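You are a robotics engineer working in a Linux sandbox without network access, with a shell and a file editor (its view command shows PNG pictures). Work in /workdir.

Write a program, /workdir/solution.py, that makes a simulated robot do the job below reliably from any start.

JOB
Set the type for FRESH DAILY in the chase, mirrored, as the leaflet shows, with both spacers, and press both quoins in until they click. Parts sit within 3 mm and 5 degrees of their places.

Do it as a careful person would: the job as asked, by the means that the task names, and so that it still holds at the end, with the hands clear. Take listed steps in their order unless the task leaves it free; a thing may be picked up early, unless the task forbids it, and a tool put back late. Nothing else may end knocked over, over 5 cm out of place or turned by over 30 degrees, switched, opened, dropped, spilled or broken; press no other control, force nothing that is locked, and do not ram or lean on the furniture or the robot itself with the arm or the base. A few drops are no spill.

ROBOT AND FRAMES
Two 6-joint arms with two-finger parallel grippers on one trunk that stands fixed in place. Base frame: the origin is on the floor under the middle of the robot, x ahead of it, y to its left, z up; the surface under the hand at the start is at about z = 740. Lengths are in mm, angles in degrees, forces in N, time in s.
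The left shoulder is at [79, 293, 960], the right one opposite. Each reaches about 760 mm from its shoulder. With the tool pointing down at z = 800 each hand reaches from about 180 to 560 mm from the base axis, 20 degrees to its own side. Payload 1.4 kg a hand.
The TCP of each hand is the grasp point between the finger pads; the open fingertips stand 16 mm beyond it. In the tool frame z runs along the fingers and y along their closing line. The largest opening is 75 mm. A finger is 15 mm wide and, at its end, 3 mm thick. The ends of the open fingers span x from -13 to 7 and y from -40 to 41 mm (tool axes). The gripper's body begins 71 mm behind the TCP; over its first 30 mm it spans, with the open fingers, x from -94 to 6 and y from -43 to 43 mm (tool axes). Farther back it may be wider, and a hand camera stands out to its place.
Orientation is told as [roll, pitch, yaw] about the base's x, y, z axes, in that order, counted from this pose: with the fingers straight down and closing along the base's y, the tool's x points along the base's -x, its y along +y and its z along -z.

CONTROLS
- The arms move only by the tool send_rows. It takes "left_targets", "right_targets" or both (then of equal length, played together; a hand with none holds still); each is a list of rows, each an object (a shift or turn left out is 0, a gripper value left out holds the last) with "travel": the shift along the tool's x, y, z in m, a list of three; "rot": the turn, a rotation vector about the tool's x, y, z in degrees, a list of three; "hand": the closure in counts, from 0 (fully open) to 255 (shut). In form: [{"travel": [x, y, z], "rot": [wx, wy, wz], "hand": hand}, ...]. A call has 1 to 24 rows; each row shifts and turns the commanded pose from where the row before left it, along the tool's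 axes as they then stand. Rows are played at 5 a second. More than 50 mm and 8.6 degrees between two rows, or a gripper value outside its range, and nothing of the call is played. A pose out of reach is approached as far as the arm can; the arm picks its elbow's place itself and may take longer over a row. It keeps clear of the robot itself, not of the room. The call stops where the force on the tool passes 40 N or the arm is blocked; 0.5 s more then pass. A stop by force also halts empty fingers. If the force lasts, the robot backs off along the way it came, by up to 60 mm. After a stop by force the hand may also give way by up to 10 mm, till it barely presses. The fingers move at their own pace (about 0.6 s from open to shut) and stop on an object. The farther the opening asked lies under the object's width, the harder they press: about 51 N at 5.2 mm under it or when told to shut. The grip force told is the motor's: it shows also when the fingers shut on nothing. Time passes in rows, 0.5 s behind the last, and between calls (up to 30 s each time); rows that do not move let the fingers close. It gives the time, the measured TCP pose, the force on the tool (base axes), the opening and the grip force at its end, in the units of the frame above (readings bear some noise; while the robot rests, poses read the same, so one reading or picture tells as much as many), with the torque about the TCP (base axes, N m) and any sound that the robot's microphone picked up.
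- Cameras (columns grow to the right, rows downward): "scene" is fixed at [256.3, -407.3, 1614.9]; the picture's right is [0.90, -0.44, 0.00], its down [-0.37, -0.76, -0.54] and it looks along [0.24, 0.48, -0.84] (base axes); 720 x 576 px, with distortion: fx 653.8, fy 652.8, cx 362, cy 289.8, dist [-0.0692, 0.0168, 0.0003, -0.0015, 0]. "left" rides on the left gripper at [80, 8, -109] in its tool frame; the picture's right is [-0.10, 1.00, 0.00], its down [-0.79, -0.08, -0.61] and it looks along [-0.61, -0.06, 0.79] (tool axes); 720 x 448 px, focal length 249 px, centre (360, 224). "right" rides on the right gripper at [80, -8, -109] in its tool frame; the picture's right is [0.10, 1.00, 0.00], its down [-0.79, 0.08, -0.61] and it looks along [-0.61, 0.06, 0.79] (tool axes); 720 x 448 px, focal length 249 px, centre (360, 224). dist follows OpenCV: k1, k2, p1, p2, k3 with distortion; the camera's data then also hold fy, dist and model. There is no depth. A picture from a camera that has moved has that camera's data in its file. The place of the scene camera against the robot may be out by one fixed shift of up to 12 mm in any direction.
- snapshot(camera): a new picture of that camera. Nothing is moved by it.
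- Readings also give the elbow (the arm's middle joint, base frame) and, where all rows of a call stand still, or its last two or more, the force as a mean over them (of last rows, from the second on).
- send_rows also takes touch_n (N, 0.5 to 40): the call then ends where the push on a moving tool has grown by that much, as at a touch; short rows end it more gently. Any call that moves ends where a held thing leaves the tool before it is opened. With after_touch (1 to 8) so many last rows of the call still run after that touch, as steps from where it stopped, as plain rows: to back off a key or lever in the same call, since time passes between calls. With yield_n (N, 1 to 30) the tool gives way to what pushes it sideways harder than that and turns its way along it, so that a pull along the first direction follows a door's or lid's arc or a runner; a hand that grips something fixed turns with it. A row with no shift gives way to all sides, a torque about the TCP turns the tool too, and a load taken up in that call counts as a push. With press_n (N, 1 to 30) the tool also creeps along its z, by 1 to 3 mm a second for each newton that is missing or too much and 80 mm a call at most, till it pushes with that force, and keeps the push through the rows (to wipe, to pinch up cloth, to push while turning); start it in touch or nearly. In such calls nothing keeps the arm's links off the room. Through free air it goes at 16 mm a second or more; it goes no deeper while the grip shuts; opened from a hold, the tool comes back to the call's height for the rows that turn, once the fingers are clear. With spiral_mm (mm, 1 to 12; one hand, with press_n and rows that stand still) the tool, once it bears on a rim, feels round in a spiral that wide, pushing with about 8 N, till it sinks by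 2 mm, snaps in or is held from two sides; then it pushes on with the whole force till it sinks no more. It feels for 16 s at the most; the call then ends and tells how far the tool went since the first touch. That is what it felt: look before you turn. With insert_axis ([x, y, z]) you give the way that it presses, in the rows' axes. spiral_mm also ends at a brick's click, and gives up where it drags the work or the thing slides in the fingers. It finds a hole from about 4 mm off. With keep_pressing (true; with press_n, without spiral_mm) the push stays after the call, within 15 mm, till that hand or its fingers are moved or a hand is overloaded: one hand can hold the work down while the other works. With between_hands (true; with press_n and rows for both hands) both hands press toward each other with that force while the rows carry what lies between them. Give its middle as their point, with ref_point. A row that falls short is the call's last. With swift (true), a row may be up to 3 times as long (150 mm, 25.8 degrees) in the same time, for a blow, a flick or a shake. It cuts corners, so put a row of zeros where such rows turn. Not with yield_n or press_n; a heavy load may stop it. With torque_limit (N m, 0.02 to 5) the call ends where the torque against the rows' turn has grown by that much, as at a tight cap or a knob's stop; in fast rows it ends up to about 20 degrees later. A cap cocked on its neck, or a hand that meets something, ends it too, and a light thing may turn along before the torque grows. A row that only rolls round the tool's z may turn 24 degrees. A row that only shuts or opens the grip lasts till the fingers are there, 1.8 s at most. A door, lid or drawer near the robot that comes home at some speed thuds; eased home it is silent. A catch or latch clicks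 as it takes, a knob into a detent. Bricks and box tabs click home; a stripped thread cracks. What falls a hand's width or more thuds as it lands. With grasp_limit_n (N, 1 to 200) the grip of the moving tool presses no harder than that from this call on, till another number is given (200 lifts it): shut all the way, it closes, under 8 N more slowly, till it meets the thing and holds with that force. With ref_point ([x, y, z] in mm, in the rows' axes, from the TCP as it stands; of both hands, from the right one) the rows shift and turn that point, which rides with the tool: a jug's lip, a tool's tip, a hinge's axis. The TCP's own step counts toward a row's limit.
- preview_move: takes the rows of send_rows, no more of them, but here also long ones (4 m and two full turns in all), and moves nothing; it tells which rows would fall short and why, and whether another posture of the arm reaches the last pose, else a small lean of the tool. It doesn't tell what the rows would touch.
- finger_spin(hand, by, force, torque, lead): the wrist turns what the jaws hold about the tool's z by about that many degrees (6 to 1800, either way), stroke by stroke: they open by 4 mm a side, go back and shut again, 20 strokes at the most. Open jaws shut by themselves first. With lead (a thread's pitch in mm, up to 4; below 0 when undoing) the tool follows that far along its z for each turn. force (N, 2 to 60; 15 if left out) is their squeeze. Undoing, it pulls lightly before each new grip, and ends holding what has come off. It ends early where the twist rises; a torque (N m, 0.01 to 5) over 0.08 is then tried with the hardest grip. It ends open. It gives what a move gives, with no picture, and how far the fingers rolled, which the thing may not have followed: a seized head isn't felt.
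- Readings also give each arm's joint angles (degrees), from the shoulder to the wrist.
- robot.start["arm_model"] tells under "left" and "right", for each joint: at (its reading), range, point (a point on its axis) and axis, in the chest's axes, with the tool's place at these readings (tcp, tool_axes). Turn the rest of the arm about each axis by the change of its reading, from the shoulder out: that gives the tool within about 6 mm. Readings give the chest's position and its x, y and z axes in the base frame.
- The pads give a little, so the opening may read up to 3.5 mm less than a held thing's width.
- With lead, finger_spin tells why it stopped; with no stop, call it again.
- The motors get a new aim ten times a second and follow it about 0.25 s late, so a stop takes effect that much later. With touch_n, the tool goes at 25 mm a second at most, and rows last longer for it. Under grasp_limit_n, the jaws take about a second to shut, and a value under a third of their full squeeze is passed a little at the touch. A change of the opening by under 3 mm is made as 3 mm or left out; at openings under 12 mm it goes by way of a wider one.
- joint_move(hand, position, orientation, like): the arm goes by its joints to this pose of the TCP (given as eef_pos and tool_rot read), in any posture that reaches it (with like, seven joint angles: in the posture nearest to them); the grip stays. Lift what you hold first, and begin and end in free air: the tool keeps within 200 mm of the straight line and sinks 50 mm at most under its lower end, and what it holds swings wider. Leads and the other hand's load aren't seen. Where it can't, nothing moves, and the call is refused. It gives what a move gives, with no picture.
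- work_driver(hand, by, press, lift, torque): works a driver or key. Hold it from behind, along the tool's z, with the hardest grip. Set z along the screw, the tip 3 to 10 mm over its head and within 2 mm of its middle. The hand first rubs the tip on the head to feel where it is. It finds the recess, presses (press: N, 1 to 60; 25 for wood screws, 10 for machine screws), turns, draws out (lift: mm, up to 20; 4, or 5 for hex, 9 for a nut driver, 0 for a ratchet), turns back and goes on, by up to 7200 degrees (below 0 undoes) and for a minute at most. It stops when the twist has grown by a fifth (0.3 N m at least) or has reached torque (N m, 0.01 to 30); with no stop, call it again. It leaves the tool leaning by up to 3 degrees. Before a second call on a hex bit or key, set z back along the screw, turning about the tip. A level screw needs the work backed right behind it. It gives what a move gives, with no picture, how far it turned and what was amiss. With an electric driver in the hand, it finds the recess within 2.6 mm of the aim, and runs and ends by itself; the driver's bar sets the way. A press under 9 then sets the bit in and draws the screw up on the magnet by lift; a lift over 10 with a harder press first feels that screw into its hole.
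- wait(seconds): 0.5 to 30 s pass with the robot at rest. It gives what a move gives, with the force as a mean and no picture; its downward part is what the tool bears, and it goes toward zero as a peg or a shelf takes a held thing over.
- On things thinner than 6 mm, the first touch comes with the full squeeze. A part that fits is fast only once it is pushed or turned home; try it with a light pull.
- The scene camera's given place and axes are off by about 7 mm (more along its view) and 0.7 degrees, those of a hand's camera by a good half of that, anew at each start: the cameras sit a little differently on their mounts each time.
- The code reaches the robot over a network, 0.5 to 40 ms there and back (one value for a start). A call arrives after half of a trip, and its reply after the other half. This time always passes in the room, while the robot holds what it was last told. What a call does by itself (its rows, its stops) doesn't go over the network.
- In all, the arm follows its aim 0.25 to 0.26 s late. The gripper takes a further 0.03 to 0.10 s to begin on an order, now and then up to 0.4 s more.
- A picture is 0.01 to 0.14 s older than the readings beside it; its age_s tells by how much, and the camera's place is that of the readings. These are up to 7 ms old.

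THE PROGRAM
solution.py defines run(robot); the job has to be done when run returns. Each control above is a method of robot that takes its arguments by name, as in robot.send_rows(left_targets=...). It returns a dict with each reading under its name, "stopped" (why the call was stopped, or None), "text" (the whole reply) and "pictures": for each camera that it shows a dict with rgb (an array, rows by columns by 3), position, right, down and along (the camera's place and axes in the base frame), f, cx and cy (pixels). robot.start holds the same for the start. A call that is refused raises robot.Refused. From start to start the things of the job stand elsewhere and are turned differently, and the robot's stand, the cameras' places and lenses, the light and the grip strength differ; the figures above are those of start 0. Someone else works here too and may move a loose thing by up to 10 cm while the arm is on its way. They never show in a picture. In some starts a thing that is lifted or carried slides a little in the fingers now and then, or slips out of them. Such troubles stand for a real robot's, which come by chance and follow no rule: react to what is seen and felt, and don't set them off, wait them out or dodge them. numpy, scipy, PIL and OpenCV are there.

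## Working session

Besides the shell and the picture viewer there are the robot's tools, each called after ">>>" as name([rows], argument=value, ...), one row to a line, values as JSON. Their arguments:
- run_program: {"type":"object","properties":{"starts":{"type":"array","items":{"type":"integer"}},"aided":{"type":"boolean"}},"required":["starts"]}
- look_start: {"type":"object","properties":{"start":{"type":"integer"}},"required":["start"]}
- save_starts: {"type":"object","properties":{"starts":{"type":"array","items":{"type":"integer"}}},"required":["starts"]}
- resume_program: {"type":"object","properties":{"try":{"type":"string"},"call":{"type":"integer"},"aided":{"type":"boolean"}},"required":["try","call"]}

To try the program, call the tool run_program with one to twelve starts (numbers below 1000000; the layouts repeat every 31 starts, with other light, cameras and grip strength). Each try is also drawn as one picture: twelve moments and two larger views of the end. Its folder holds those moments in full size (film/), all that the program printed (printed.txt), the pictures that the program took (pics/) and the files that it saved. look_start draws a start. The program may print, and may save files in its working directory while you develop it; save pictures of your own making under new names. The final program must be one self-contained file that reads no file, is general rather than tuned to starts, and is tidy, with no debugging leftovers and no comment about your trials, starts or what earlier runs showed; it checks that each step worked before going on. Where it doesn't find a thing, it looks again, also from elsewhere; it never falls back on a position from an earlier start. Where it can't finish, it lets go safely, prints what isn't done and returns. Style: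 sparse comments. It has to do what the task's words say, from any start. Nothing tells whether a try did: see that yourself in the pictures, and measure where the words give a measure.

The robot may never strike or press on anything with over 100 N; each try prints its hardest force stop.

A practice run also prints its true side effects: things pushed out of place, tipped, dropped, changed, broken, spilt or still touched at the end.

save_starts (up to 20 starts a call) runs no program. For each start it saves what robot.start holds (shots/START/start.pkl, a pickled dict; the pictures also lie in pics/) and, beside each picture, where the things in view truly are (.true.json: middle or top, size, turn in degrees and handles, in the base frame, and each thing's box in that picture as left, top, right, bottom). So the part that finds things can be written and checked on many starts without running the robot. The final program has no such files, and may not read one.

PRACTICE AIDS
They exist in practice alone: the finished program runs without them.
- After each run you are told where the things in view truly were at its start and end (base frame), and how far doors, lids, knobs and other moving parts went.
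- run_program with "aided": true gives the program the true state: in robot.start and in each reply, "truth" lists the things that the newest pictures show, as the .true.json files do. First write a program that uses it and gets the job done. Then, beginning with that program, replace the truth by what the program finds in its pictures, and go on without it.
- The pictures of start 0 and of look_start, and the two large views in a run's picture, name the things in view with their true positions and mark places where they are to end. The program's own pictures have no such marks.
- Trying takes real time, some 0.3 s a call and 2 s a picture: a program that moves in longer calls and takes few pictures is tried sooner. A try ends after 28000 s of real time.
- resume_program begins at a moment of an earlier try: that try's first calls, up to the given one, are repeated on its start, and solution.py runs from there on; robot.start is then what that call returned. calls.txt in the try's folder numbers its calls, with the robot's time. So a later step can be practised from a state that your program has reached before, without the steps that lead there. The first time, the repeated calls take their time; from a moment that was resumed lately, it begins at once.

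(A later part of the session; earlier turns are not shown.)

```bash
cd /workdir; cat src/10_geom.py src/20_shapes.py src/30_view.py
```

```text
"""Sets FRESH DAILY in the chase and locks it with the two quoins.

Lengths are in mm, angles in degrees, poses are 4 x 4 matrices in the base frame.
"""
import collections
import functools
import itertools

import cv2
import numpy as np
from scipy.spatial.transform import Rotation

TABLE = 740.0
UP = np.array([0.0, 0.0, 1.0])


# ---------------------------------------------------------------- poses

def turn(axis, degrees):
    a = np.radians(degrees)
    i, j = {"x": (1, 2), "y": (2, 0), "z": (0, 1)}[axis]
    T = np.zeros(np.shape(a) + (4, 4)) + np.eye(4)
    T[..., i, i] = T[..., j, j] = np.cos(a)
    T[..., j, i], T[..., i, j] = np.sin(a), -np.sin(a)
    return T


def shift(x=0.0, y=0.0, z=0.0):
    p = np.stack(np.broadcast_arrays(x, y, z), -1)
    T = np.zeros(p.shape[:-1] + (4, 4)) + np.eye(4)
    T[..., :3, 3] = p
    return T


def frame(R, p):
    T = shift(*p)
    T[:3, :3] = R
    return T


inv = np.linalg.inv


def norm(v):
    return np.linalg.norm(v, axis=-1)


def unit(v):
    return v / np.maximum(norm(v), 1e-9)[..., None]


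def ramp(x, zero, one):
    return np.clip((x - zero) / (one - zero), 0, 1)


def carry(T, points):
    return points @ np.swapaxes(T[..., :3, :3], -1, -2) + T[..., None, :3, 3]


def moved(T, step):
    """T shifted by step[:3] and turned about its own origin by step[3:], in base axes."""
    return frame(Rotation.from_rotvec(step[3:], degrees=True).as_matrix() @ T[:3, :3], T[:3, 3] + step[:3])


def between(A, B):
    """The step that takes A to B."""
    return np.r_[B[:3, 3] - A[:3, 3], Rotation.from_matrix(B[:3, :3] @ A[:3, :3].T).as_rotvec(degrees=True)]


def blend(A, B, t):
    return moved(A, t * between(A, B))


def heading(v):
    return np.degrees(np.arctan2(v[..., 1], v[..., 0]))


def stiffness(sigmas, axes=np.eye(3), pivot=np.zeros(3)):
    """Information matrix of a pose that is known to these sigmas along the axes, at the pivot."""
    M = np.kron(np.eye(2), axes.T)
    M[:3, 3:] = axes.T @ np.radians(np.cross(np.eye(3), pivot).T)
    M /= np.array(sigmas, float)[:, None]
    return M.T @ M


# ---------------------------------------------------------------- arm kinematics

SIDE = {"left": 1.0, "right": -1.0}
DOWN = np.diag([-1.0, 1.0, -1.0, 1.0])
UPPER_ARM, FOREARM, FOREARM_BEND, WRIST_DROP, SHOULDER_OUT = 264.0, 252.24, 13.76, 74.0, 20.0
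WRIST_TO_TCP = np.array([44.0, 0.0, 166.3])
JOINT_RANGE = np.array([[-148, -88, 2, -88, 2, -118], [173, 118, 175, 88, 178, 118]], float)


def shoulder(side):
    return np.array([60.0, 300.0 * side, 960.0])


def forward(side, q):
    return (shift(*shoulder(side)) @ turn("z", -side * q[..., 0]) @ shift(x=SHOULDER_OUT)
            @ turn("y", q[..., 1]) @ shift(z=UPPER_ARM)
            @ turn("y", q[..., 2] - FOREARM_BEND) @ shift(z=FOREARM)
            @ turn("y", q[..., 3] + FOREARM_BEND - 180) @ shift(z=-WRIST_DROP)
            @ turn("x", side * (q[..., 4] - 90)) @ turn("z", side * q[..., 5]) @ DOWN @ shift(*WRIST_TO_TCP))


def inverse(side, T):
    """Joint angles for tool poses, and how much farther the arm could stretch."""
    wrist = T[..., :3, 3] - T[..., :3, :3] @ WRIST_TO_TCP - shoulder(side)
    azimuth = heading(wrist)
    local = turn("z", -azimuth) @ T
    pitch = np.arctan2(-local[..., 0, 2], -local[..., 2, 2])
    swing = np.degrees(np.arcsin(np.clip(local[..., 1, 2], -1, 1)))
    roll = heading((turn("x", -swing) @ turn("y", -np.degrees(pitch)) @ local @ DOWN)[..., :3, 0])
    out = norm(wrist[..., :2]) - SHOULDER_OUT + WRIST_DROP * np.sin(pitch)
    up = wrist[..., 2] + WRIST_DROP * np.cos(pitch)
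    span = np.hypot(out, up)
    bend = np.arccos(np.clip((span ** 2 - UPPER_ARM ** 2 - FOREARM ** 2) / (2 * UPPER_ARM * FOREARM), -1, 1))
    lift = np.degrees(np.arctan2(out, up) - np.arctan2(FOREARM * np.sin(bend), UPPER_ARM + FOREARM * np.cos(bend)))
    elbow = np.degrees(bend) + FOREARM_BEND
    q = [-side * azimuth, lift, elbow, np.degrees(pitch) + 180 - lift - elbow, 90 + side * swing, side * roll]
    return np.stack(q, -1), UPPER_ARM + FOREARM - span


def jacobian(side, q, tool=np.eye(4)):
    """Step of a frame that rides with the tool for one degree of each joint."""
    poses = forward(side, q + np.vstack([np.zeros(6), 0.01 * np.eye(6)])) @ tool
    return np.array([between(poses[0], T) for T in poses[1:]]).T * 100


# ---------------------------------------------------------------- shapes

WOOD, RED, DARK, BRIGHT, BARE = range(5)
CORNERS = np.array(list(itertools.product((1, -1), repeat=3)))


def planes_of(lo, hi):
    return np.c_[np.vstack([np.eye(3), -np.eye(3)]), np.r_[-np.array(hi), lo]]


class Shape:
    """Edge samples to match with pictures, and convex solids that hide what lies behind them."""

    def __init__(self, half=(0, 0, 0), symmetries=()):
        self.half = np.array(half, float)
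        self.symmetries = [np.eye(4)] + [turn(axis, 180) for axis in symmetries]
        self.points, self.tangents = np.zeros((0, 3)), np.zeros((0, 3))
        self.normals, self.across = np.zeros((0, 2, 3)), np.zeros((0, 2, 3))
        self.material, self.weights = np.zeros(0, int), np.zeros((0, 3))
        self.solids = np.zeros((0, 6, 4))

    def add_samples(self, points, **values):
        """across leads over the two faces at an edge; weights are for the first, the second or both in view."""
        for name, value in dict(values, points=points).items():
            old = getattr(self, name)
            setattr(self, name, np.concatenate([old, np.broadcast_to(value, (len(points),) + old.shape[1:])]))

    def add_edge(self, a, b, normals, across, material, weights):
        a, b = np.array(a, float), np.array(b, float)
        length = norm(b - a)
        count = max(1, int((length - 1) / 2.5))
        along = length / 2 + (np.arange(count) - (count - 1) / 2) * 2.5
        self.add_samples(a + along[:, None] * unit(b - a), tangents=unit(b - a), normals=normals,
                         across=across, material=material, weights=weights)

    def add_solid(self, planes):
        self.solids = np.concatenate([self.solids, [planes]])

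    def add_box(self, lo, hi, material, crease, bevel):
        self.add_solid(planes_of(lo, hi))
        ends, axes = np.array([lo + bevel, hi - bevel]), np.eye(3)
        size = ends[1] - ends[0]
        for (i, j), si, sj in itertools.product(((0, 1), (0, 2), (1, 2)), (0, 1), (0, 1)):
            edge = ends.copy()
            edge[:, i], edge[:, j] = ends[si, i], ends[sj, j]
            n, m = axes[i] * (2 * si - 1), axes[j] * (2 * sj - 1)
            self.add_edge(*edge, (n, m), (-m * size[j], -n * size[i]), material, (1, 1, crease))
        return self


def arc(x, y, rx, ry, start, end):
    return [(x + rx * np.cos(a), y + ry * np.sin(a)) for a in np.radians(np.linspace(start, end, 25))]


def stem(x):
    return [(x, -15), (x, 15)]


# Each letter's block width and the middle lines of its strokes, as seen on the block (mirrored).
TYPE_CASE = {
    "F": (22, [stem(6.5), [(9, 12.5), (-9, 12.5)], [(9, 0), (-6, 0)]]),
    "R": (26, [stem(8.5), [(11, 12.5), *arc(-1, 6.25, 7.5, 6.25, 90, 270), (11, 0)], [(0, 0), (-9.5, -14)]]),
    "E": (24, [stem(7.5), [(10, 12.5), (-10, 12.5)], [(10, 0), (-7, 0)], [(10, -12.5), (-10, -12.5)]]),
    "S": (24, [arc(0, 6.25, 7.5, 6.25, 170, -90), arc(0, -6.25, 7.5, 6.25, 90, 350)]),
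    "H": (28, [stem(9.5), stem(-9.5), [(12, 0), (-12, 0)]]),
    "D": (27, [stem(9), [(11.5, 12.5), *arc(3, 0, 12, 12.5, 90, 270), (11.5, -12.5)]]),
    "A": (30, [[(0, 14.3), (11, -14.3)], [(0, 14.3), (-11, -14.3)], [(7, -5), (-7, -5)]]),
    "I": (15, [stem(0)]),
    "L": (22, [stem(6.5), [(9, -12.5), (-9, -12.5)]]),
    "Y": (30, [[(0, 0), (0, -15)], [(0, -1), (11.3, 14.3)], [(0, -1), (-11.3, 14.3)]]),
    "P": (26, [stem(8.5), [(11, 12.5), *arc(-1, 5.5, 7.5, 7, 90, 270), (11, -1.5)]]),
    "T": (26, [stem(0), [(11, 12.5), (-11, 12.5)]]),
}
FACE, RELIEF = 13.8, 3.25


def glyph_picture(strokes):
    """The glyph at 10 pixels a millimetre; columns run along the block's x and rows along its y."""
    picture = np.zeros((481, 481), np.uint8)
    for stroke in strokes:
        line = np.array(stroke, float)[:, ::-1] * [0.983, -0.983]
        steps = unit(np.diff(line, axis=0))
        side = unit(np.vstack([steps, steps[-1:]]) + np.vstack([steps[:1], steps]))[:, ::-1] * [2.33, -2.33]
        outline = np.vstack([line + side, (line - side)[::-1]])
        cv2.fillPoly(picture, [np.int32(np.round((outline + 24) * 160))], 1, shift=4)
    return picture


def letter_shape(name):
    width, strokes = TYPE_CASE[name]
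    shape = Shape((18, width / 2, FACE), "z" if name in "SHI" else "")
    shape.add_box(-shape.half, shape.half - RELIEF * UP, WOOD, 0.7, 0.13)
    shape.glyph = glyph_picture(strokes)
    for contour in cv2.findContours(shape.glyph, cv2.RETR_LIST, cv2.CHAIN_APPROX_NONE)[0]:
        line = np.c_[contour[:, 0] / 10 - 24, np.full(len(contour), FACE)]
        ahead, behind = unit(np.roll(line, -10, 0) - line), unit(line - np.roll(line, 10, 0))
        keep = np.flatnonzero((ahead * behind).sum(1) > 0.93)[::16]
        tangents = unit(ahead + behind)[keep]
        outward = np.cross(UP, tangents)
        for sign in (1, -1):
            face = np.broadcast_to(sign * UP, outward.shape)
            shape.add_samples(line[keep] - (sign < 0) * RELIEF * UP, tangents=tangents,
                              normals=np.stack([face, outward], 1), across=np.stack([-outward, -face], 1) * 5,
                              material=RED, weights=(1, 0.5, 0) if sign > 0 else (0, 0.7, 0))
    return shape


def bar_shape(half, material, bevel=0.08):
    shape = Shape(half, "xyz")
    return shape.add_box(-shape.half, shape.half, material, 0.6, bevel)


BOSS = 1.5


def quoin_shape():
    shape = Shape((19, 9, 12), "z")
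    return shape.add_box(-shape.half, shape.half - BOSS * UP, BRIGHT, 1, 0.08)


BED, RIM = 8.0, 18.0
CHASE_OUT, CHASE_IN = (62.2, 95.4), (46.33, 79.45)
END_NOTCH, SIDE_NOTCH = (9.6, 85.9), (51.9, -45.8, -61.0)


def chase_shape():
    (a, b), (c, d), (e, f), (g, h, k) = CHASE_OUT, CHASE_IN, END_NOTCH, SIDE_NOTCH
    shape = Shape((a, b, RIM))
    walls = [(0, f, b), (e, d, b), (c, h, b), (g, -b, b), (c, -b, k), (0, -b, -d)]
    for (x, y0, y1), s in itertools.product(walls, (1, -1)):
        shape.add_solid(planes_of((min(s * x, s * a), y0, 0), (max(s * x, s * a), y1, RIM)))
    inner = [(e, f), (e, d), (c, d), (c, h), (g, h), (g, k), (c, k), (c, -d)]
    inner += [(-x, y) for x, y in reversed(inner)]
    for outline in ([(a, b), (-a, b), (-a, -b), (a, -b)], inner):
        for p, q in zip(outline, outline[1:] + outline[:1]):
            out = np.cross(unit(np.r_[np.subtract(q, p), 0]), UP)
            shape.add_edge((*p, RIM), (*q, RIM), (UP, out), (-10 * out, -10 * UP), DARK,
                           (1, 0, 0.2 if outline is inner else 0.8))
            if outline is inner:
                shape.add_edge((*p, BED), (*q, BED), (-UP, out), (-10 * out, 10 * UP), DARK, (0, 0.8, 0))
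    return shape


SHAPES = {name: letter_shape(name) for name in TYPE_CASE}
SHAPES.update({"long spacer": bar_shape((9, 65.5, 6.45), BRIGHT), "short spacer": bar_shape((51, 7, 6.45), DARK, 0.16),
               "quoin": quoin_shape(), "chase": chase_shape()})

# Sections of a finger in tool axes: z, x of its front and back, y of its pad and outside from the opening.
FINGER = np.array([[16, 5.5, -5.4, 0, 2.7], [4, 5.5, -16.5, 0, 4.9], [-6, 5.6, -25.4, 0.5, 6.5],
                   [-13, 6.2, -31.4, 0.9, 7.6], [-29, 6, -45.6, 1.8, 14.7], [-44, 6, -60.2, 3, 21],
                   [-58, 6, -78, 3.5, 27]])


def hand_shape(opening):
    shape = Shape()
    shape.add_solid(planes_of((-94, -48, -190), (7, 48, -58)))
    for side in (1, -1):
        z, front, back, pad, outside = FINGER.T
        pad, outside = side * (opening / 2 + pad), side * (opening / 2 + outside)
        rails = [np.c_[front, pad, z], np.c_[front, outside, z], np.c_[back, outside, z], np.c_[back, pad, z]]
        for i in range(len(FINGER) - 1):
            ring = np.array([rail[i] for rail in rails])
            runs = np.array([rail[i + 1] for rail in rails]) - ring
            sides = np.roll(ring, -1, 0) - ring
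            normals = unit(side * np.cross(runs, sides))
            shape.add_solid(np.vstack([np.c_[normals, -(normals * ring).sum(1)], (0, 0, 1, -z[i]), (0, 0, -1, z[i + 1])]))
            for k in (1, 3)[:5 - i]:
                shape.add_edge(ring[k], ring[k] + runs[k], normals[[k - 1, k]], (-sides[k - 1], sides[k]), DARK, (1, 1, 0))
            if i == 0:
                for k in (0, 3):
                    shape.add_edge(ring[k], ring[k] + sides[k], (normals[k], UP), (runs[k], -normals[k]), DARK, (1, 0, 0))
    return shape


@functools.cache
def hand_points(width, spare):
    """Points all over a hand whose fingers move between the width and that much more."""
    points = []
    for z in (16, 14, 12, 9, 6, 2, -3, -9, -16, -25, -35, -46, -58):
        front, back, pad, outside = (np.interp(-z, -FINGER[:, 0], column) for column in FINGER.T[1:])
        for x, y in itertools.product(np.linspace(front, back, 3 if z > 10 else 5), (pad, outside + spare / 2)):
            points += [(x, width / 2 + y, z), (x, -width / 2 - y, z)]
    return np.vstack([points, HAND_BODY, HAND_TIPS])


TIP = shift(z=16.0)
CAMERA_BOX = np.array(list(itertools.product((-14, 14), (-22, 0, 22), (3, -26)))) @ turn("y", -37.6)[:3, :3].T + (80, 0, -109)
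HAND_TIPS = np.vstack([CAMERA_BOX, CORNERS * (45, 45, 60) + (-44, 0, -170), [(-94, 43, -71), (-94, -43, -71)]])
HAND_BODY = np.array(list(itertools.product((-94, 7), range(-48, 49, 16), (-71, -100))))
PLATE_EDGE = np.array([146.0, 861.0])  # x and z of the front edge of the plate that carries the arms


def plate_gap(poses):
    """How much nearer to its own plate the robot would let the hand come."""
    gaps = []
    for points, margin in ((CAMERA_BOX, 1), (HAND_BODY[abs(HAND_BODY[:, 1]) % 48 == 0], 30)):
        beyond = carry(poses, points)[..., ::2] - PLATE_EDGE
        gaps.append((norm(np.maximum(beyond, 0)) + np.minimum(beyond.max(-1), 0)).min(-1) - margin)
    return np.minimum(*gaps)


def clearance(points, things):
    """The least distance of each cloud of points from the things; below zero where it cuts into one."""
    least = np.full(points.shape[:-2], 99.0)
    flat = points.reshape(-1, 3).astype(np.float32)
    for thing in things:
        local = carry(inv(thing.pose).astype(np.float32), flat)
        near = np.flatnonzero((abs(local) < thing.shape.half + 30).all(1))
        for planes in thing.shape.solids:
            gaps = (planes[:, :3] @ local[near].T + planes[:, 3:]).max(0)
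            np.minimum.at(least.reshape(-1), near // points.shape[-2], gaps)
    return least


class Thing:
    """A shape at a pose. With info set, a fit may move it against that stiffness."""

    def __init__(self, kind, pose, shape=None):
        self.kind, self.pose, self.shape = kind, pose, shape or SHAPES[kind]
        self.info = None
        self.failures = []
        self.support = self.seen = self.score = self.clarity = self.boss = 0.0

    @property
    def place(self):
        return self.pose[:3, 3]

    @property
    def bottom(self):
        return self.place[2] - abs(self.pose[2, :3]) @ self.shape.half

    def corners(self):
        return carry(self.pose, CORNERS * self.shape.half)

    def solids(self):
        return self.shape.solids @ inv(self.pose)


# ---------------------------------------------------------------- pictures and model fitting

TABLE_COLOUR = np.array([100.0, 60.0, 45.0], np.float32)
CONTRAST = np.array([[0.35, 0.45, 0.2], [0.9, -1.8, 0.9], [0.8, 0, -0.8]], np.float32) / TABLE_COLOUR


def tones(colour):
    """Redness, warmth and brightness of colours that are balanced on the table."""
    r, g, b = np.moveaxis(np.log(np.maximum(colour, 0) + 3), -1, 0)
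    return r - 2 * g + b, r - b, g - np.log(63)


def likeness(tone, material):
    red, warm, light = tone
    if material == BARE:
        return ramp(abs(red - 0.25), 0.26, 0.12) * ramp(warm, 0.3, 0.5)
    if material == WOOD:
        return ramp(red, 0.22, -0.02) * ramp(warm, 0.2, 0.6)
    if material == RED:
        return ramp(red, 0.1, 0.7)
    if material == DARK:
        return ramp(red + warm, 0.85, 0.25) * ramp(light, 0.9, -0.1)
    return ramp(light, -0.3, 0.8) * ramp(red + warm, 0.7, 0.25)


def colour_balance(rgb):
    colour = cv2.blur(rgb.astype(np.float32), (3, 3))[::3, ::3].reshape(-1, 3)
    red, warm, _ = tones(colour)
    table = colour[(warm > 0.4) & (red > 0) & (red < 0.5)]
    return TABLE_COLOUR / np.median(table, 0) if len(table) > 500 else np.ones(3, np.float32)


def sample(image, pixels):
    grid = np.ascontiguousarray(pixels, np.float32).reshape(len(pixels), -1, 2)
    values = cv2.remap(image, grid, None, cv2.INTER_LINEAR, borderMode=cv2.BORDER_REPLICATE)
    return values.reshape(pixels.shape[:-1] + image.shape[2:])


def hidden(points, eye, solids, margin):
    """Which points lie behind or within the margin of the convex solids, seen from the eye."""
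    result = np.zeros(len(points), bool)
    for planes in solids:
        at_eye = planes[:, :3] @ eye + planes[:, 3] - margin
        at_points = planes[:, :3] @ points.T + planes[:, 3:] - margin
        near = np.flatnonzero((at_points[at_eye > 0] < 0).all(0))
        if len(near):
            a, b = at_points[:, near], at_eye[:, None]
            crossing = a / (a - b + 1e-9)
            result[near] |= np.where(a > 0, crossing, 0).max(0) < np.where(b > 0, crossing, 1).min(0)
    return result


class View:
    """A hand camera's picture and pose, and what rides with that hand."""

    def __init__(self, picture, balance=None):
        own = colour_balance(picture["rgb"])
        balance = own if balance is None else balance * own[1] / balance[1]
        self.image = cv2.GaussianBlur(picture["rgb"] * balance.astype(np.float32), (0, 0), 0.6)
        axes = np.array([picture["right"], picture["down"], picture["along"]]).T
        self._pose = frame(Rotation.from_matrix(axes).as_matrix(), picture["position"])
        self.focal = picture["f"]
        self.centre = np.array([picture["cx"], picture["cy"]]) - 0.5
        self.riders = []
        self.info = None

    @property
    def pose(self):
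        return self._pose

    @pose.setter
    def pose(self, pose):
        for rider in self.riders:
            rider.pose = pose @ inv(self._pose) @ rider.pose
        self._pose = pose

    @property
    def place(self):
        return self.pose[:3, 3]

    def materials(self):
        tone = tones(self.image)
        return np.array([likeness(tone, material) for material in range(5)], np.float32)

    def project(self, points):
        local = (points - self.place) @ self.pose[:3, :3]
        return np.clip(local[..., :2] / np.maximum(local[..., 2:], 1e-3), -3, 3) * self.focal + self.centre

    def ground(self, pixels, z):
        """The points at height z that these pixels show."""
        rays = (pixels - self.centre) / self.focal @ self.pose[:3, :2].T + self.pose[:3, 2]
        return self.place + rays * (z - self.place[2]) / np.minimum(rays[..., 2:], -0.05)

    def inside(self, pixels, border=3):
        return ((pixels > border) & (pixels < np.array(self.image.shape[1::-1]) - 1 - border)).all(-1)

    def sees(self, points, things=(), margin=1.0, own=None):
        flat = points.reshape(-1, 3)
        seen = self.inside(self.project(flat))
        for thing in (*self.riders, *things):
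            if thing is not own:
                seen[seen] = ~hidden(flat[seen], self.place, thing.solids(), margin)
        return seen.reshape(points.shape[:-1])

    def shows(self, points, material):
        return likeness(tones(sample(self.image, self.project(points))), material)

    def sharpness(self, point):
        """Pixels to a level millimetre at the point, the worse way."""
        pixels = self.project(point + np.array([[0, 0, 0], [1, 0, 0], [0, 1, 0]]))
        return np.linalg.svd(pixels[1:] - pixels[0], compute_uv=False)[1]


class Outline:
    """The edges of one thing that one view shows."""

    def __init__(self, view, thing, others):
        self.view, self.thing = view, thing
        shape, R = thing.shape, thing.pose[:3, :3]
        points = carry(thing.pose, shape.points)
        facing = np.einsum("nfk,nk->nf", shape.normals, (view.place - points) @ R) > 0
        case = facing @ [1, 2] - 1
        upward = shape.normals @ R[2]
        rows = np.arange(len(points))
        face = np.where(case == 2, upward.argmax(1), case)
        weight = np.where(case < 0, 0, shape.weights[rows, case])
        weight[(case == 2) & (upward.max(1) < 0.7)] = 0
        if thing.kind == "quoin":
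            weight[upward[rows, face] < 0.3] *= 0.3  # its upright faces mirror the table
        keep = weight > 0
        if thing not in view.riders:
            keep[keep] = ~hidden(points[keep], view.place, thing.solids(), -0.3)
            keep[keep] = view.sees(points[keep], filter(self.may_hide, others), own=thing)
        points, rows, face, weight = points[keep], rows[keep], face[keep], weight[keep]
        self.points, self.tangents, self.material = shape.points[rows], shape.tangents[rows], shape.material[rows]
        self.crease = case[rows] == 2
        pixels = view.project(points)
        run = view.project(points + self.tangents @ R.T) - pixels
        normal = unit(run)[:, ::-1] * [1, -1]
        first, second = (((view.project(points + 0.1 * shape.across[rows, f] @ R.T) - pixels) * normal).sum(1) * 10
                         for f in (face, 1 - face))
        self.outward = -np.sign(first)
        narrow = np.where(self.crease, np.minimum(abs(first), abs(second)), abs(first))
        clear = np.where((self.material == RED) | (thing in view.riders), 1, 0.1 + 0.9 * ramp(narrow, 1.5, 4))
        self.weight = weight * clear * np.minimum(1, norm(run))

    def may_hide(self, other):
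        a, b = self.thing.place - self.view.place, other.place - self.view.place
        reach = norm(self.thing.shape.half) / norm(a) + norm(other.shape.half) / norm(b)
        return norm(unit(a) - unit(b)) < 1.1 * reach

    def lay(self):
        """Where the edges should be in the picture, and which way they run."""
        pixels = self.view.project(carry(self.thing.pose, self.points))
        run = unit(self.view.project(carry(self.thing.pose, self.points + 0.1 * self.tangents)) - pixels)
        self.normal = run[:, ::-1] * [1, -1] * self.outward[:, None]
        return pixels, run

    def search(self, reach):
        """Find each edge in the picture within so many pixels of where it should be."""
        pixels, run = self.lay()
        offsets = np.arange(-reach - 2, reach + 2.1, 0.5)
        line = pixels[:, None] + self.normal[:, None] * offsets[:, None]
        profile = sum(sample(self.view.image, line + run[:, None] * along) for along in (-1.5, -0.5, 0.5, 1.5)) / 4
        contrast = profile @ CONTRAST.T
        slope = norm(contrast[:, 4:-2] - contrast[:, 2:-4])
        like = np.zeros(profile.shape[:2])
        for material in np.unique(self.material):
            like[self.material == material] = likeness(tones(profile[self.material == material]), material)
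        light = np.log(contrast[..., 0] + 0.1)
        step = np.where(self.crease[:, None], (light[:, :-8] - light[:, 8:]) * (0.2 + like[:, :-8]),
                        like[:, :-8] - like[:, 8:] + 0.15 * like[:, :-8])
        before, peak, after = slope[:, :-2], slope[:, 1:-1], slope[:, 2:]
        quality = (peak >= before) * (peak > after) * np.sqrt(peak / (contrast[:, 4:-4, 0] + 0.3)) * np.clip(step, 0, 0.7)
        best = np.arange(len(pixels)), np.argmax(quality * np.exp(-(offsets[4:-4] / reach) ** 2), 1)
        before, peak, after = before[best], peak[best], after[best]
        offset = offsets[4:-4][best[1]] + np.clip(0.25 * (after - before) / (2 * peak - before - after + 1e-6), -1, 1)
        self.found = pixels + self.normal * offset[:, None]
        self.trust = ramp(quality[best], 0.02, 0.2)

    def misses(self, points):
        return ((self.view.project(points) - self.found) * self.normal).sum(-1)


def adjust(views, things, others=(), reaches=(6, 4, 2.5, 1.5)):
    """Move the views and things that have info set until the things' edges lie on those in the pictures."""
    free = [x for x in (*views, *things) if x.info is not None]
    slot = {x: slice(6 * i, 6 * i + 6) for i, x in enumerate(free)}
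    priors = {x: x.pose for x in free}
    outlines = []
    for count, reach in enumerate(reaches):
        if count in (0, len(reaches) - 2):
            outlines = [Outline(view, thing, [*things, *others]) for view in views for thing in things]
            outlines = [o for o in outlines if len(o.points)]
        for outline in outlines:
            outline.search(reach)
        for scale in (0.5, 0.3, 0.25) if free else ():
            H, g = np.zeros((6 * len(free),) * 2), np.zeros(6 * len(free))
            for x in free:
                H[slot[x], slot[x]], g[slot[x]] = x.info, x.info @ between(priors[x], x.pose)
            for o in outlines:
                points = carry(o.thing.pose, o.points)
                miss, *nudged = o.misses(points + 0.01 * np.eye(4, 3, -1)[:, None])
                slope = (nudged - miss).T * 100
                weight = o.weight * o.trust / (1 + (miss / (scale * reach)) ** 2) ** 2 / max(1, reach / 3)
                parts = [(slot[x], sign * np.c_[slope, np.radians(np.cross(points - x.place, slope))])
                         for x, sign in ((o.thing, 1), (o.view, -1)) if x in slot]
                for a, A in parts:
                    g[a] += A.T @ (weight * miss)
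                    for b, B in parts:
                        H[a, b] += A.T @ (weight[:, None] * B)
            step = -np.linalg.solve(H, g)
            for x in free:
                x.pose = moved(x.pose, step[slot[x]])
    for thing in things:
        own = [o for o in outlines if o.thing is thing]
        thing.seen = sum(o.weight.sum() for o in own)
        hits = sum(o.weight @ (np.exp(-o.misses(carry(thing.pose, o.points)) ** 2) * (o.trust > 0.15)) for o in own)
        thing.support = hits / max(thing.seen, 1e-6)
    for x in free:
        x.info = None
```

```bash
cd /workdir; cat src/40_find.py src/50_arm.py
```

```text
# ---------------------------------------------------------------- finding things in a picture

PATCH = np.stack(np.meshgrid(np.arange(-24.0, 25), np.arange(-24.0, 25), 0.0), -1)[:, :, 0]
YAWS = np.arange(0, 360, 6)
RESTS = [np.eye(4), turn("x", 90), turn("y", 90), turn("x", 180), turn("x", -90), turn("y", -90)]
LEVEL = stiffness([5, 5, 0.01, 0.01, 0.01, 10])


def standard(values):
    return unit(values - values.mean(-1, keepdims=True))


def glyph_at(name, points):
    return sample(SHAPES[name].glyph, (points[..., :2] + 24) * 10).astype(np.float32)


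def ink(view, points):
    """1 on a red stroke, 0 on wood and about a third on the table."""
    return ramp(tones(sample(view.image, view.project(points)))[0], -0.07, 0.8)


@functools.cache
def glyph_templates():
    templates = []
    for name, R in itertools.product(TYPE_CASE, turn("z", YAWS)[:, :3, :3]):
        face = (abs(PATCH @ R) <= SHAPES[name].half).all(-1)
        templates.append(cv2.GaussianBlur(glyph_at(name, PATCH @ R) + 0.25 * ~face, (0, 0), 1.3).ravel())
    return standard(np.array(templates, np.float32))


def glyph_match(view, thing):
    """How well the red on a block's face agrees with its letter."""
    ray = (thing.place - view.place) @ thing.pose[:3, :3]
    depths = np.linspace(0, 0.7 * RELIEF, 3) / max(-ray[2], 0.3 * norm(ray))
    expected = np.max([glyph_at(thing.kind, PATCH + depth * ray) for depth in depths], 0)
    points = carry(thing.pose, PATCH + FACE * UP)
    block = hidden((points + 30 * unit(points - view.place)).reshape(-1, 3), view.place, thing.solids(), 0)
    expected = np.maximum(expected, 0.33 * ~block.reshape(expected.shape))
    expected = cv2.GaussianBlur(expected, (0, 0), max(0.6, norm(ray) / view.focal))
    face = (abs(PATCH) <= (19, 15, 0)).all(-1)
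    return standard(expected[face]) @ standard(ink(view, points)[face])


def boss_evidence(view, quoin):
    """Above zero where the brass boss is on the face that the pose gives it, below where it is opposite."""
    evidence = 0.0
    for sign in (1, -1):
        spots = [[(x + dx, dy, sign * 11.25 - BOSS / 2) for dx in (-2, 0, 2) for dy in (-2, 0, 2)] for x in (0, -11, 11)]
        spots = carry(quoin.pose, np.array(spots))
        pixels = view.project(spots)
        facing = sign * quoin.pose[:3, 2] @ unit(view.place - spots[0, 4])
        if view.sees(spots).all():
            red, warm, _ = tones(sample(view.image, pixels).mean(1))
            yellow = (warm - red) / 2
            size = 18 * facing * view.focal / norm(view.place - quoin.place)
            evidence += sign * ramp(size, 3, 10) * np.clip((yellow[0] - yellow[1:].mean()) / 0.12 - 1, -0.7, 2)
    return evidence


def patches(view, material, z):
    """Outlines of the patches of a material, as if they lay at height z."""
    mask = cv2.morphologyEx(np.uint8(view.materials[material] > 0.5), cv2.MORPH_CLOSE, np.ones((3, 3)))
    for contour in cv2.findContours(mask, cv2.RETR_LIST, cv2.CHAIN_APPROX_SIMPLE)[0]:
        if cv2.contourArea(contour, oriented=True) < -20 and view.inside(contour, 0).all():
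            outline = view.ground(contour[:, 0], z)
            if view.sharpness(outline.mean(0)) > 0.35:
                yield outline


def rectangle(outline):
    """Middle, heading, length and width of the smallest rectangle round an outline."""
    middle, (a, b), angle = cv2.minAreaRect(outline[:, :2].astype(np.float32))
    return np.r_[middle, outline[0, 2]], angle + 90 * (b > a), max(a, b), min(a, b)


def lies_on_table(view, middle, yaw, length, width):
    ring = np.array([(x, y, 0) for x, y in arc(0, 0, 0.6 * length + 18, 0.6 * width + 18, 0, 345)])
    return view.shows(carry(shift(*middle) @ turn("z", yaw), ring), BARE).mean() > 0.5


def fitted(view, thing, others, info=LEVEL):
    thing.info = info
    adjust([view], [thing], others, (4, 2.5, 1.5))
    thing.clarity = view.sharpness(thing.place)
    thing.score = glyph_match(view, thing) * (0.8 + 0.2 * thing.support) if thing.kind in TYPE_CASE else thing.support
    return thing


def letter_guesses(view, middle):
    middles = middle + PATCH[20:29:2, 20:29:2].reshape(-1, 3)
    seen = standard(ink(view, middles[:, None] + PATCH.reshape(-1, 3)))
    scores = (glyph_templates() @ seen.T).reshape(len(TYPE_CASE), -1)
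    for index in np.argsort(-scores.max(1))[:3]:
        if scores[index].max() > max(0.55, scores.max() - 0.06):
            yaw, spot = divmod(scores[index].argmax(), len(middles))
            yield Thing(list(TYPE_CASE)[index], shift(*middles[spot, :2], TABLE + FACE) @ turn("z", YAWS[yaw]))


def bar_guesses(view, outline, kinds):
    for kind, rest in itertools.product(kinds, RESTS[:1 if "short spacer" in kinds else 3]):
        x, y, height = 2 * abs(rest[:3, :3]) @ SHAPES[kind].half
        z = TABLE + (height if kind == "quoin" else 0.7 * height)
        middle, yaw, length, width = rectangle(view.ground(view.project(outline), z))
        if abs(np.log((length + 2) / max(x, y))) < 0.22 and 0.65 * min(x, y) < width + 2 < 1.3 * min(x, y) + height:
            yield Thing(kind, shift(*middle[:2], TABLE + height / 2) @ turn("z", yaw + 90 * (y > x)) @ rest)


def unexplained(view, outline, things):
    return view.sees(outline, things, 2.5).mean() > 0.7


def find_parts(view, known):
    """The loose parts in a view that are not among the known things."""
    found = []
    for material, z, kinds in ((RED, 27, None), (BRIGHT, 15, ("quoin", "long spacer")), (DARK, 9, ("short spacer",))):
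        for outline in patches(view, material, TABLE + z):
            box = rectangle(outline)
            if 18 < box[2] < 165 and box[3] < 45 and unexplained(view, outline, known + found) and lies_on_table(view, *box):
                guesses = bar_guesses(view, outline, kinds) if kinds else letter_guesses(view, box[0])
                best = max((fitted(view, guess, known) for guess in guesses), key=lambda t: t.score, default=None)
                if best and best.score > (0.3 if kinds else 0.5):
                    found.append(best)
    return found


def best_shift(view, things, others, radius):
    """The shift in pixels that best lays the things' outlines on the picture, their middle and the match."""
    outlines = [o for o in (Outline(view, thing, others) for thing in things) if len(o.points)]
    weight = sum(o.weight @ ~o.crease for o in outlines)
    if weight < 8:
        return np.zeros(2), things[0].place, 0.0
    steps = np.arange(-radius, radius + 1, 2)
    shifts = np.stack(np.meshgrid(steps, steps), -1).reshape(-1, 2)
    total = np.zeros(len(shifts))
    for o in outlines:
        pixels, _ = o.lay()
        for material, sign in itertools.product(np.unique(o.material[~o.crease]), (1, -1)):
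            rows = (o.material == material) & ~o.crease
            total += sign * o.weight[rows] @ sample(view.materials[material], (pixels - 2 * sign * o.normal)[rows, None] + shifts)
    best = np.argmax(total * (1 - 0.15 * (norm(shifts) / radius) ** 2))
    return shifts[best], np.vstack([carry(o.thing.pose, o.points) for o in outlines]).mean(0), total[best] / weight


def find_chase(view):
    guesses = []
    for outline in patches(view, BRIGHT, TABLE + BED):
        middle, yaw, length, width = rectangle(outline)
        if 125 < length < 225 and 65 < width < 140:
            guesses += [Thing("chase", shift(*middle[:2], TABLE) @ turn("z", yaw + half)) for half in (90, -90)]
    for guess in guesses:
        guess.info = stiffness([10, 10, 10, 4, 4, 10])
        adjust([view], [guess], reaches=(12, 8, 5, 3, 2, 1.5))
    return max((g for g in guesses if g.support > 0.5), key=lambda g: g.support, default=None)
# ---------------------------------------------------------------- arms

class Mishap(Exception):
    """A step went wrong in a way that calls for a fresh look."""


# By joint, in degrees: the lead that overcomes friction, its growth with reach, and what a kick needs on top.
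FRICTION = np.array([0.46, 0.95, 1.1, 1.25, 1.15, 0.95])
FRICTION_BY_REACH = np.array([-0.29, 1.18, 0, 0, 0, 0])
KICK = np.array([0.55, 0.8, 0.2, 0.25, 0.35, 0.3])
KICK_GAIN = np.array([0.45, 0.52, 0.45, 0.35, 0.37, 0.39])
LEAST_SCATTER = np.array([0.15, 0.1, 0.25, 0.08, 0.05, 0.05])
MOST_SCATTER = np.array([0.22, 0.28, 0.35, 0.22, 0.12, 0.15])
JOINT_STIFFNESS = np.array([80, 80, 80, 10, 10, 10]) * 1000 * np.radians(1) ** 2  # N mm a square degree
JOINT_SETS = np.array(list(itertools.product((0, 1), repeat=6)))[1:]
ROW_SHIFT, ROW_TURN, ROWS = 48.0, 8.4, 24


class Arm:
    """One soft arm: offsets its joints' friction and learns from pictures where its hand truly is."""

    def __init__(self, robot, name):
        self.robot, self.name, self.side = robot, name, SIDE[name]
        self.neutral, self.friction, self.urge = np.array([0, -0.1, -0.15, 0, -0.1, 0]), FRICTION.copy(), np.zeros(6)
        self.errors, self.doubt = np.zeros(9), np.diag([2.0] * 6 + [8.0] * 3) ** 2
        self.residue = np.eye(4)
        self.held = self.grip = None
        self.read(robot.start)
        picture = robot.start["pictures"][name]
        self.balance = colour_balance(picture["rgb"])
        view, hand = View(picture), Thing("hand", self.pose, hand_shape(self.opening))
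        view.info = stiffness([2.2, 2.2, 5, 0.22, 0.22, 0.22], view.pose[:3, :3])
        adjust([view], [hand], reaches=(14, 10, 6, 4, 2.5, 1.5))
        self.mount = inv(hand.pose) @ view.pose
        self.anchor()

    def read(self, reply):
        self.reply = reply
        self.q = np.delete(reply[self.name + "_joint angles"], 2)
        self.opening = reply[self.name + "_grip_width"]

    def pose_at(self, q):
        return shift(*self.errors[6:]) @ forward(self.side, q + self.errors[:6]) @ self.residue

    @property
    def pose(self):
        return self.pose_at(self.q)

    def joints(self, pose):
        q, slack = inverse(self.side, shift(*-self.errors[6:]) @ pose @ inv(self.residue))
        return q - self.errors[:6], slack

    def strain(self, poses):
        """A cost for poses near the limits of the arm, infinite beyond them."""
        q, slack = self.joints(poses)
        room = np.minimum(q - JOINT_RANGE[0], JOINT_RANGE[1] - q).min(-1)
        possible = (slack > 5) & (room > 5) & (self.side * poses[:, 1, 3] > -230)
        gap, near = np.full(len(poses), 99.0), possible & (poses[:, 0, 3] < 360)
        gap[near] = plate_gap(forward(self.side, q[near]))
        cost = 6 * ramp(slack, 45, 5) ** 2 + 3 * ramp(room, 20, 5) + 6 * ramp(gap, 30, 8) ** 2
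        return np.where(possible & (gap > 8), cost + abs(q[:, 5]) / 150 + abs(q[:, 4] - 90) / 60, np.inf)

    def slopes(self, pivot):
        q = self.q + self.errors[:6]
        return jacobian(self.side, q, self.residue @ inv(self.pose) @ pivot)

    def picture(self):
        view = View(self.robot.snapshot(camera=self.name)["pictures"][self.name], self.balance)
        view.pose = self.pose @ self.mount
        view.riders = [Thing("hand", self.pose, hand_shape(self.opening))]
        if self.held:
            self.held.pose = self.pose @ self.grip
            view.riders.append(self.held)
        return view

    def locate(self, view, learn=False):
        """Take the hand's true pose from a view that has been fitted to the scene."""
        true = view.pose @ inv(self.mount)
        self.residue = np.eye(4)
        if learn:
            H = np.c_[self.slopes(self.pose), np.eye(6, 3)]
            gain = self.doubt @ H.T @ inv(H @ self.doubt @ H.T + np.diag([4, 4, 2, 1, 1, 1]) ** 2)
            self.errors = self.errors + gain @ between(self.pose, true)
            self.doubt += np.diag([0.1] * 6 + [0.5] * 3) ** 2 - gain @ H @ self.doubt
        self.residue = inv(self.pose) @ true

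    def play(self, commands, **row):
        rows = []
        for command in commands:
            a, b = forward(self.side, self.command), forward(self.side, command)
            step = between(a, b)
            count = 1 + int(max(norm(step[:3]) / ROW_SHIFT, norm(step[3:]) / ROW_TURN))
            for i in range(count):
                axes = blend(a, b, i / count)[:3, :3] / count
                rows.append(dict(row, travel=(step[:3] @ axes / 1000).tolist(), rot=(step[3:] @ axes).tolist()))
            self.command = command
        for i in range(0, len(rows), ROWS):
            self.read(self.robot.send_rows(**{self.name + "_targets": rows[i:i + ROWS]}))
            reason = self.reply["stopped"] or "out of reach" in self.reply["text"] and "a pose was out of reach"
            if reason:
                self.anchor()
                raise Mishap(reason)

    def anchor(self):
        """Set the commanded pose afresh, as rows only tell changes of it."""
        self.command = self.q + self.neutral
        pose = forward(self.side, self.command) @ DOWN
        angles = Rotation.from_matrix(pose[:3, :3]).as_euler("xyz", degrees=True)
        try:
            self.read(self.robot.joint_move(hand=self.name, position=pose[:3, 3].tolist(), orientation=angles.tolist()))
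        except self.robot.Refused:
            self.command = self.q

    def lead(self, way):
        return self.neutral + np.sign(way) * (self.friction + FRICTION_BY_REACH * np.sin(np.radians(self.q[1])))

    def learn(self, way, shortfall):
        shortfall = np.clip(shortfall, -0.8, 0.8) * (way != 0)
        self.neutral = np.clip(self.neutral + 0.2 * shortfall, -0.9, 0.9)
        self.friction = np.clip(self.friction + 0.06 * np.sign(way) * shortfall, 0.6 * FRICTION, 1.4 * FRICTION)

    def follow(self, path, learn=True):
        """Go through these joint angles, each joint's command leading it by its friction."""
        at, way, commands = self.q, np.zeros(6), []
        for q in np.clip(path, JOINT_RANGE[0] + 2, JOINT_RANGE[1] - 2):
            moves = abs(q - at) > 0.2
            way, at = np.where(moves, q - at, way), np.where(moves, q, at)
            commands.append(q + self.lead(way))
        self.urge = np.zeros(6)
        self.play([self.q + 0.7 * (commands[0] - path[0]), *commands, commands[-1]])
        self.learn(way * learn, path[-1] - self.q)

    def line(self, a, b, pace=35.0):
        step = between(a, b)
        count = 1 + int(max(norm(step[:3]) / pace, norm(step[3:]) / 7))
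        return [self.joints(blend(a, b, (i + 1) / count))[0] for i in range(count)]

    def go(self, pose, pace=15.0):
        self.follow(self.line(self.pose, pose, pace))

    def jog(self, change):
        """Turn joints by a little; one that is to turn less than it would slip gets a short kick."""
        start, way, small = self.q, np.sign(change), abs(change) < 0.5
        urge = np.maximum(way * self.urge, 0)
        rest = start + change + self.lead(way * ~small) + 0.6 * way * urge * ~small
        kick = start + self.lead(way) + way * (KICK + urge) + change / KICK_GAIN
        self.play([start + self.neutral, np.where(small, kick, rest), rest])
        stuck = way * (self.q - start) < 0.35 * abs(change)
        self.urge = way * np.where(stuck, np.minimum(urge + np.minimum(abs(change) + 0.1, 0.4), 2), 0.4 * urge)

    def push(self, force):
        """Push with the fingertips, then ease off."""
        give = force @ self.slopes(self.pose @ TIP)[:3] / JOINT_STIFFNESS
        lead = self.lead(give * (abs(give) > 0.2))
        self.play([self.q + lead + share * give for share in np.linspace(0, 1, 3 + int(norm(force) / 3))] + [self.q + lead + give])
        heard = self.reply["text"]
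        self.play([self.q + self.neutral])
        return heard

    def trim(self, pivot, target, weights):
        """Bring a frame that rides with the hand nearer to the target, by the joints that do it most surely."""
        slopes = (weights @ self.slopes(pivot)) * JOINT_SETS[:, None]
        error = weights @ between(pivot, target)
        normal = np.swapaxes(slopes, 1, 2) @ slopes
        changes = np.linalg.solve(normal + 0.05 * np.eye(6), (error @ slopes)[..., None])
        scatter = np.minimum(LEAST_SCATTER + 0.35 * abs(changes[..., 0]), MOST_SCATTER)
        costs = norm((slopes @ changes)[..., 0] - error) ** 2 + (np.einsum("sjj->sj", normal) * scatter ** 2).sum(1)
        self.jog(changes[costs.argmin(), :, 0])

    def set_opening(self, width):
        self.play([self.q + self.neutral])
        self.play([self.command], hand=int(round(255 * np.clip(1 - width / 75, 0, 1))))
```

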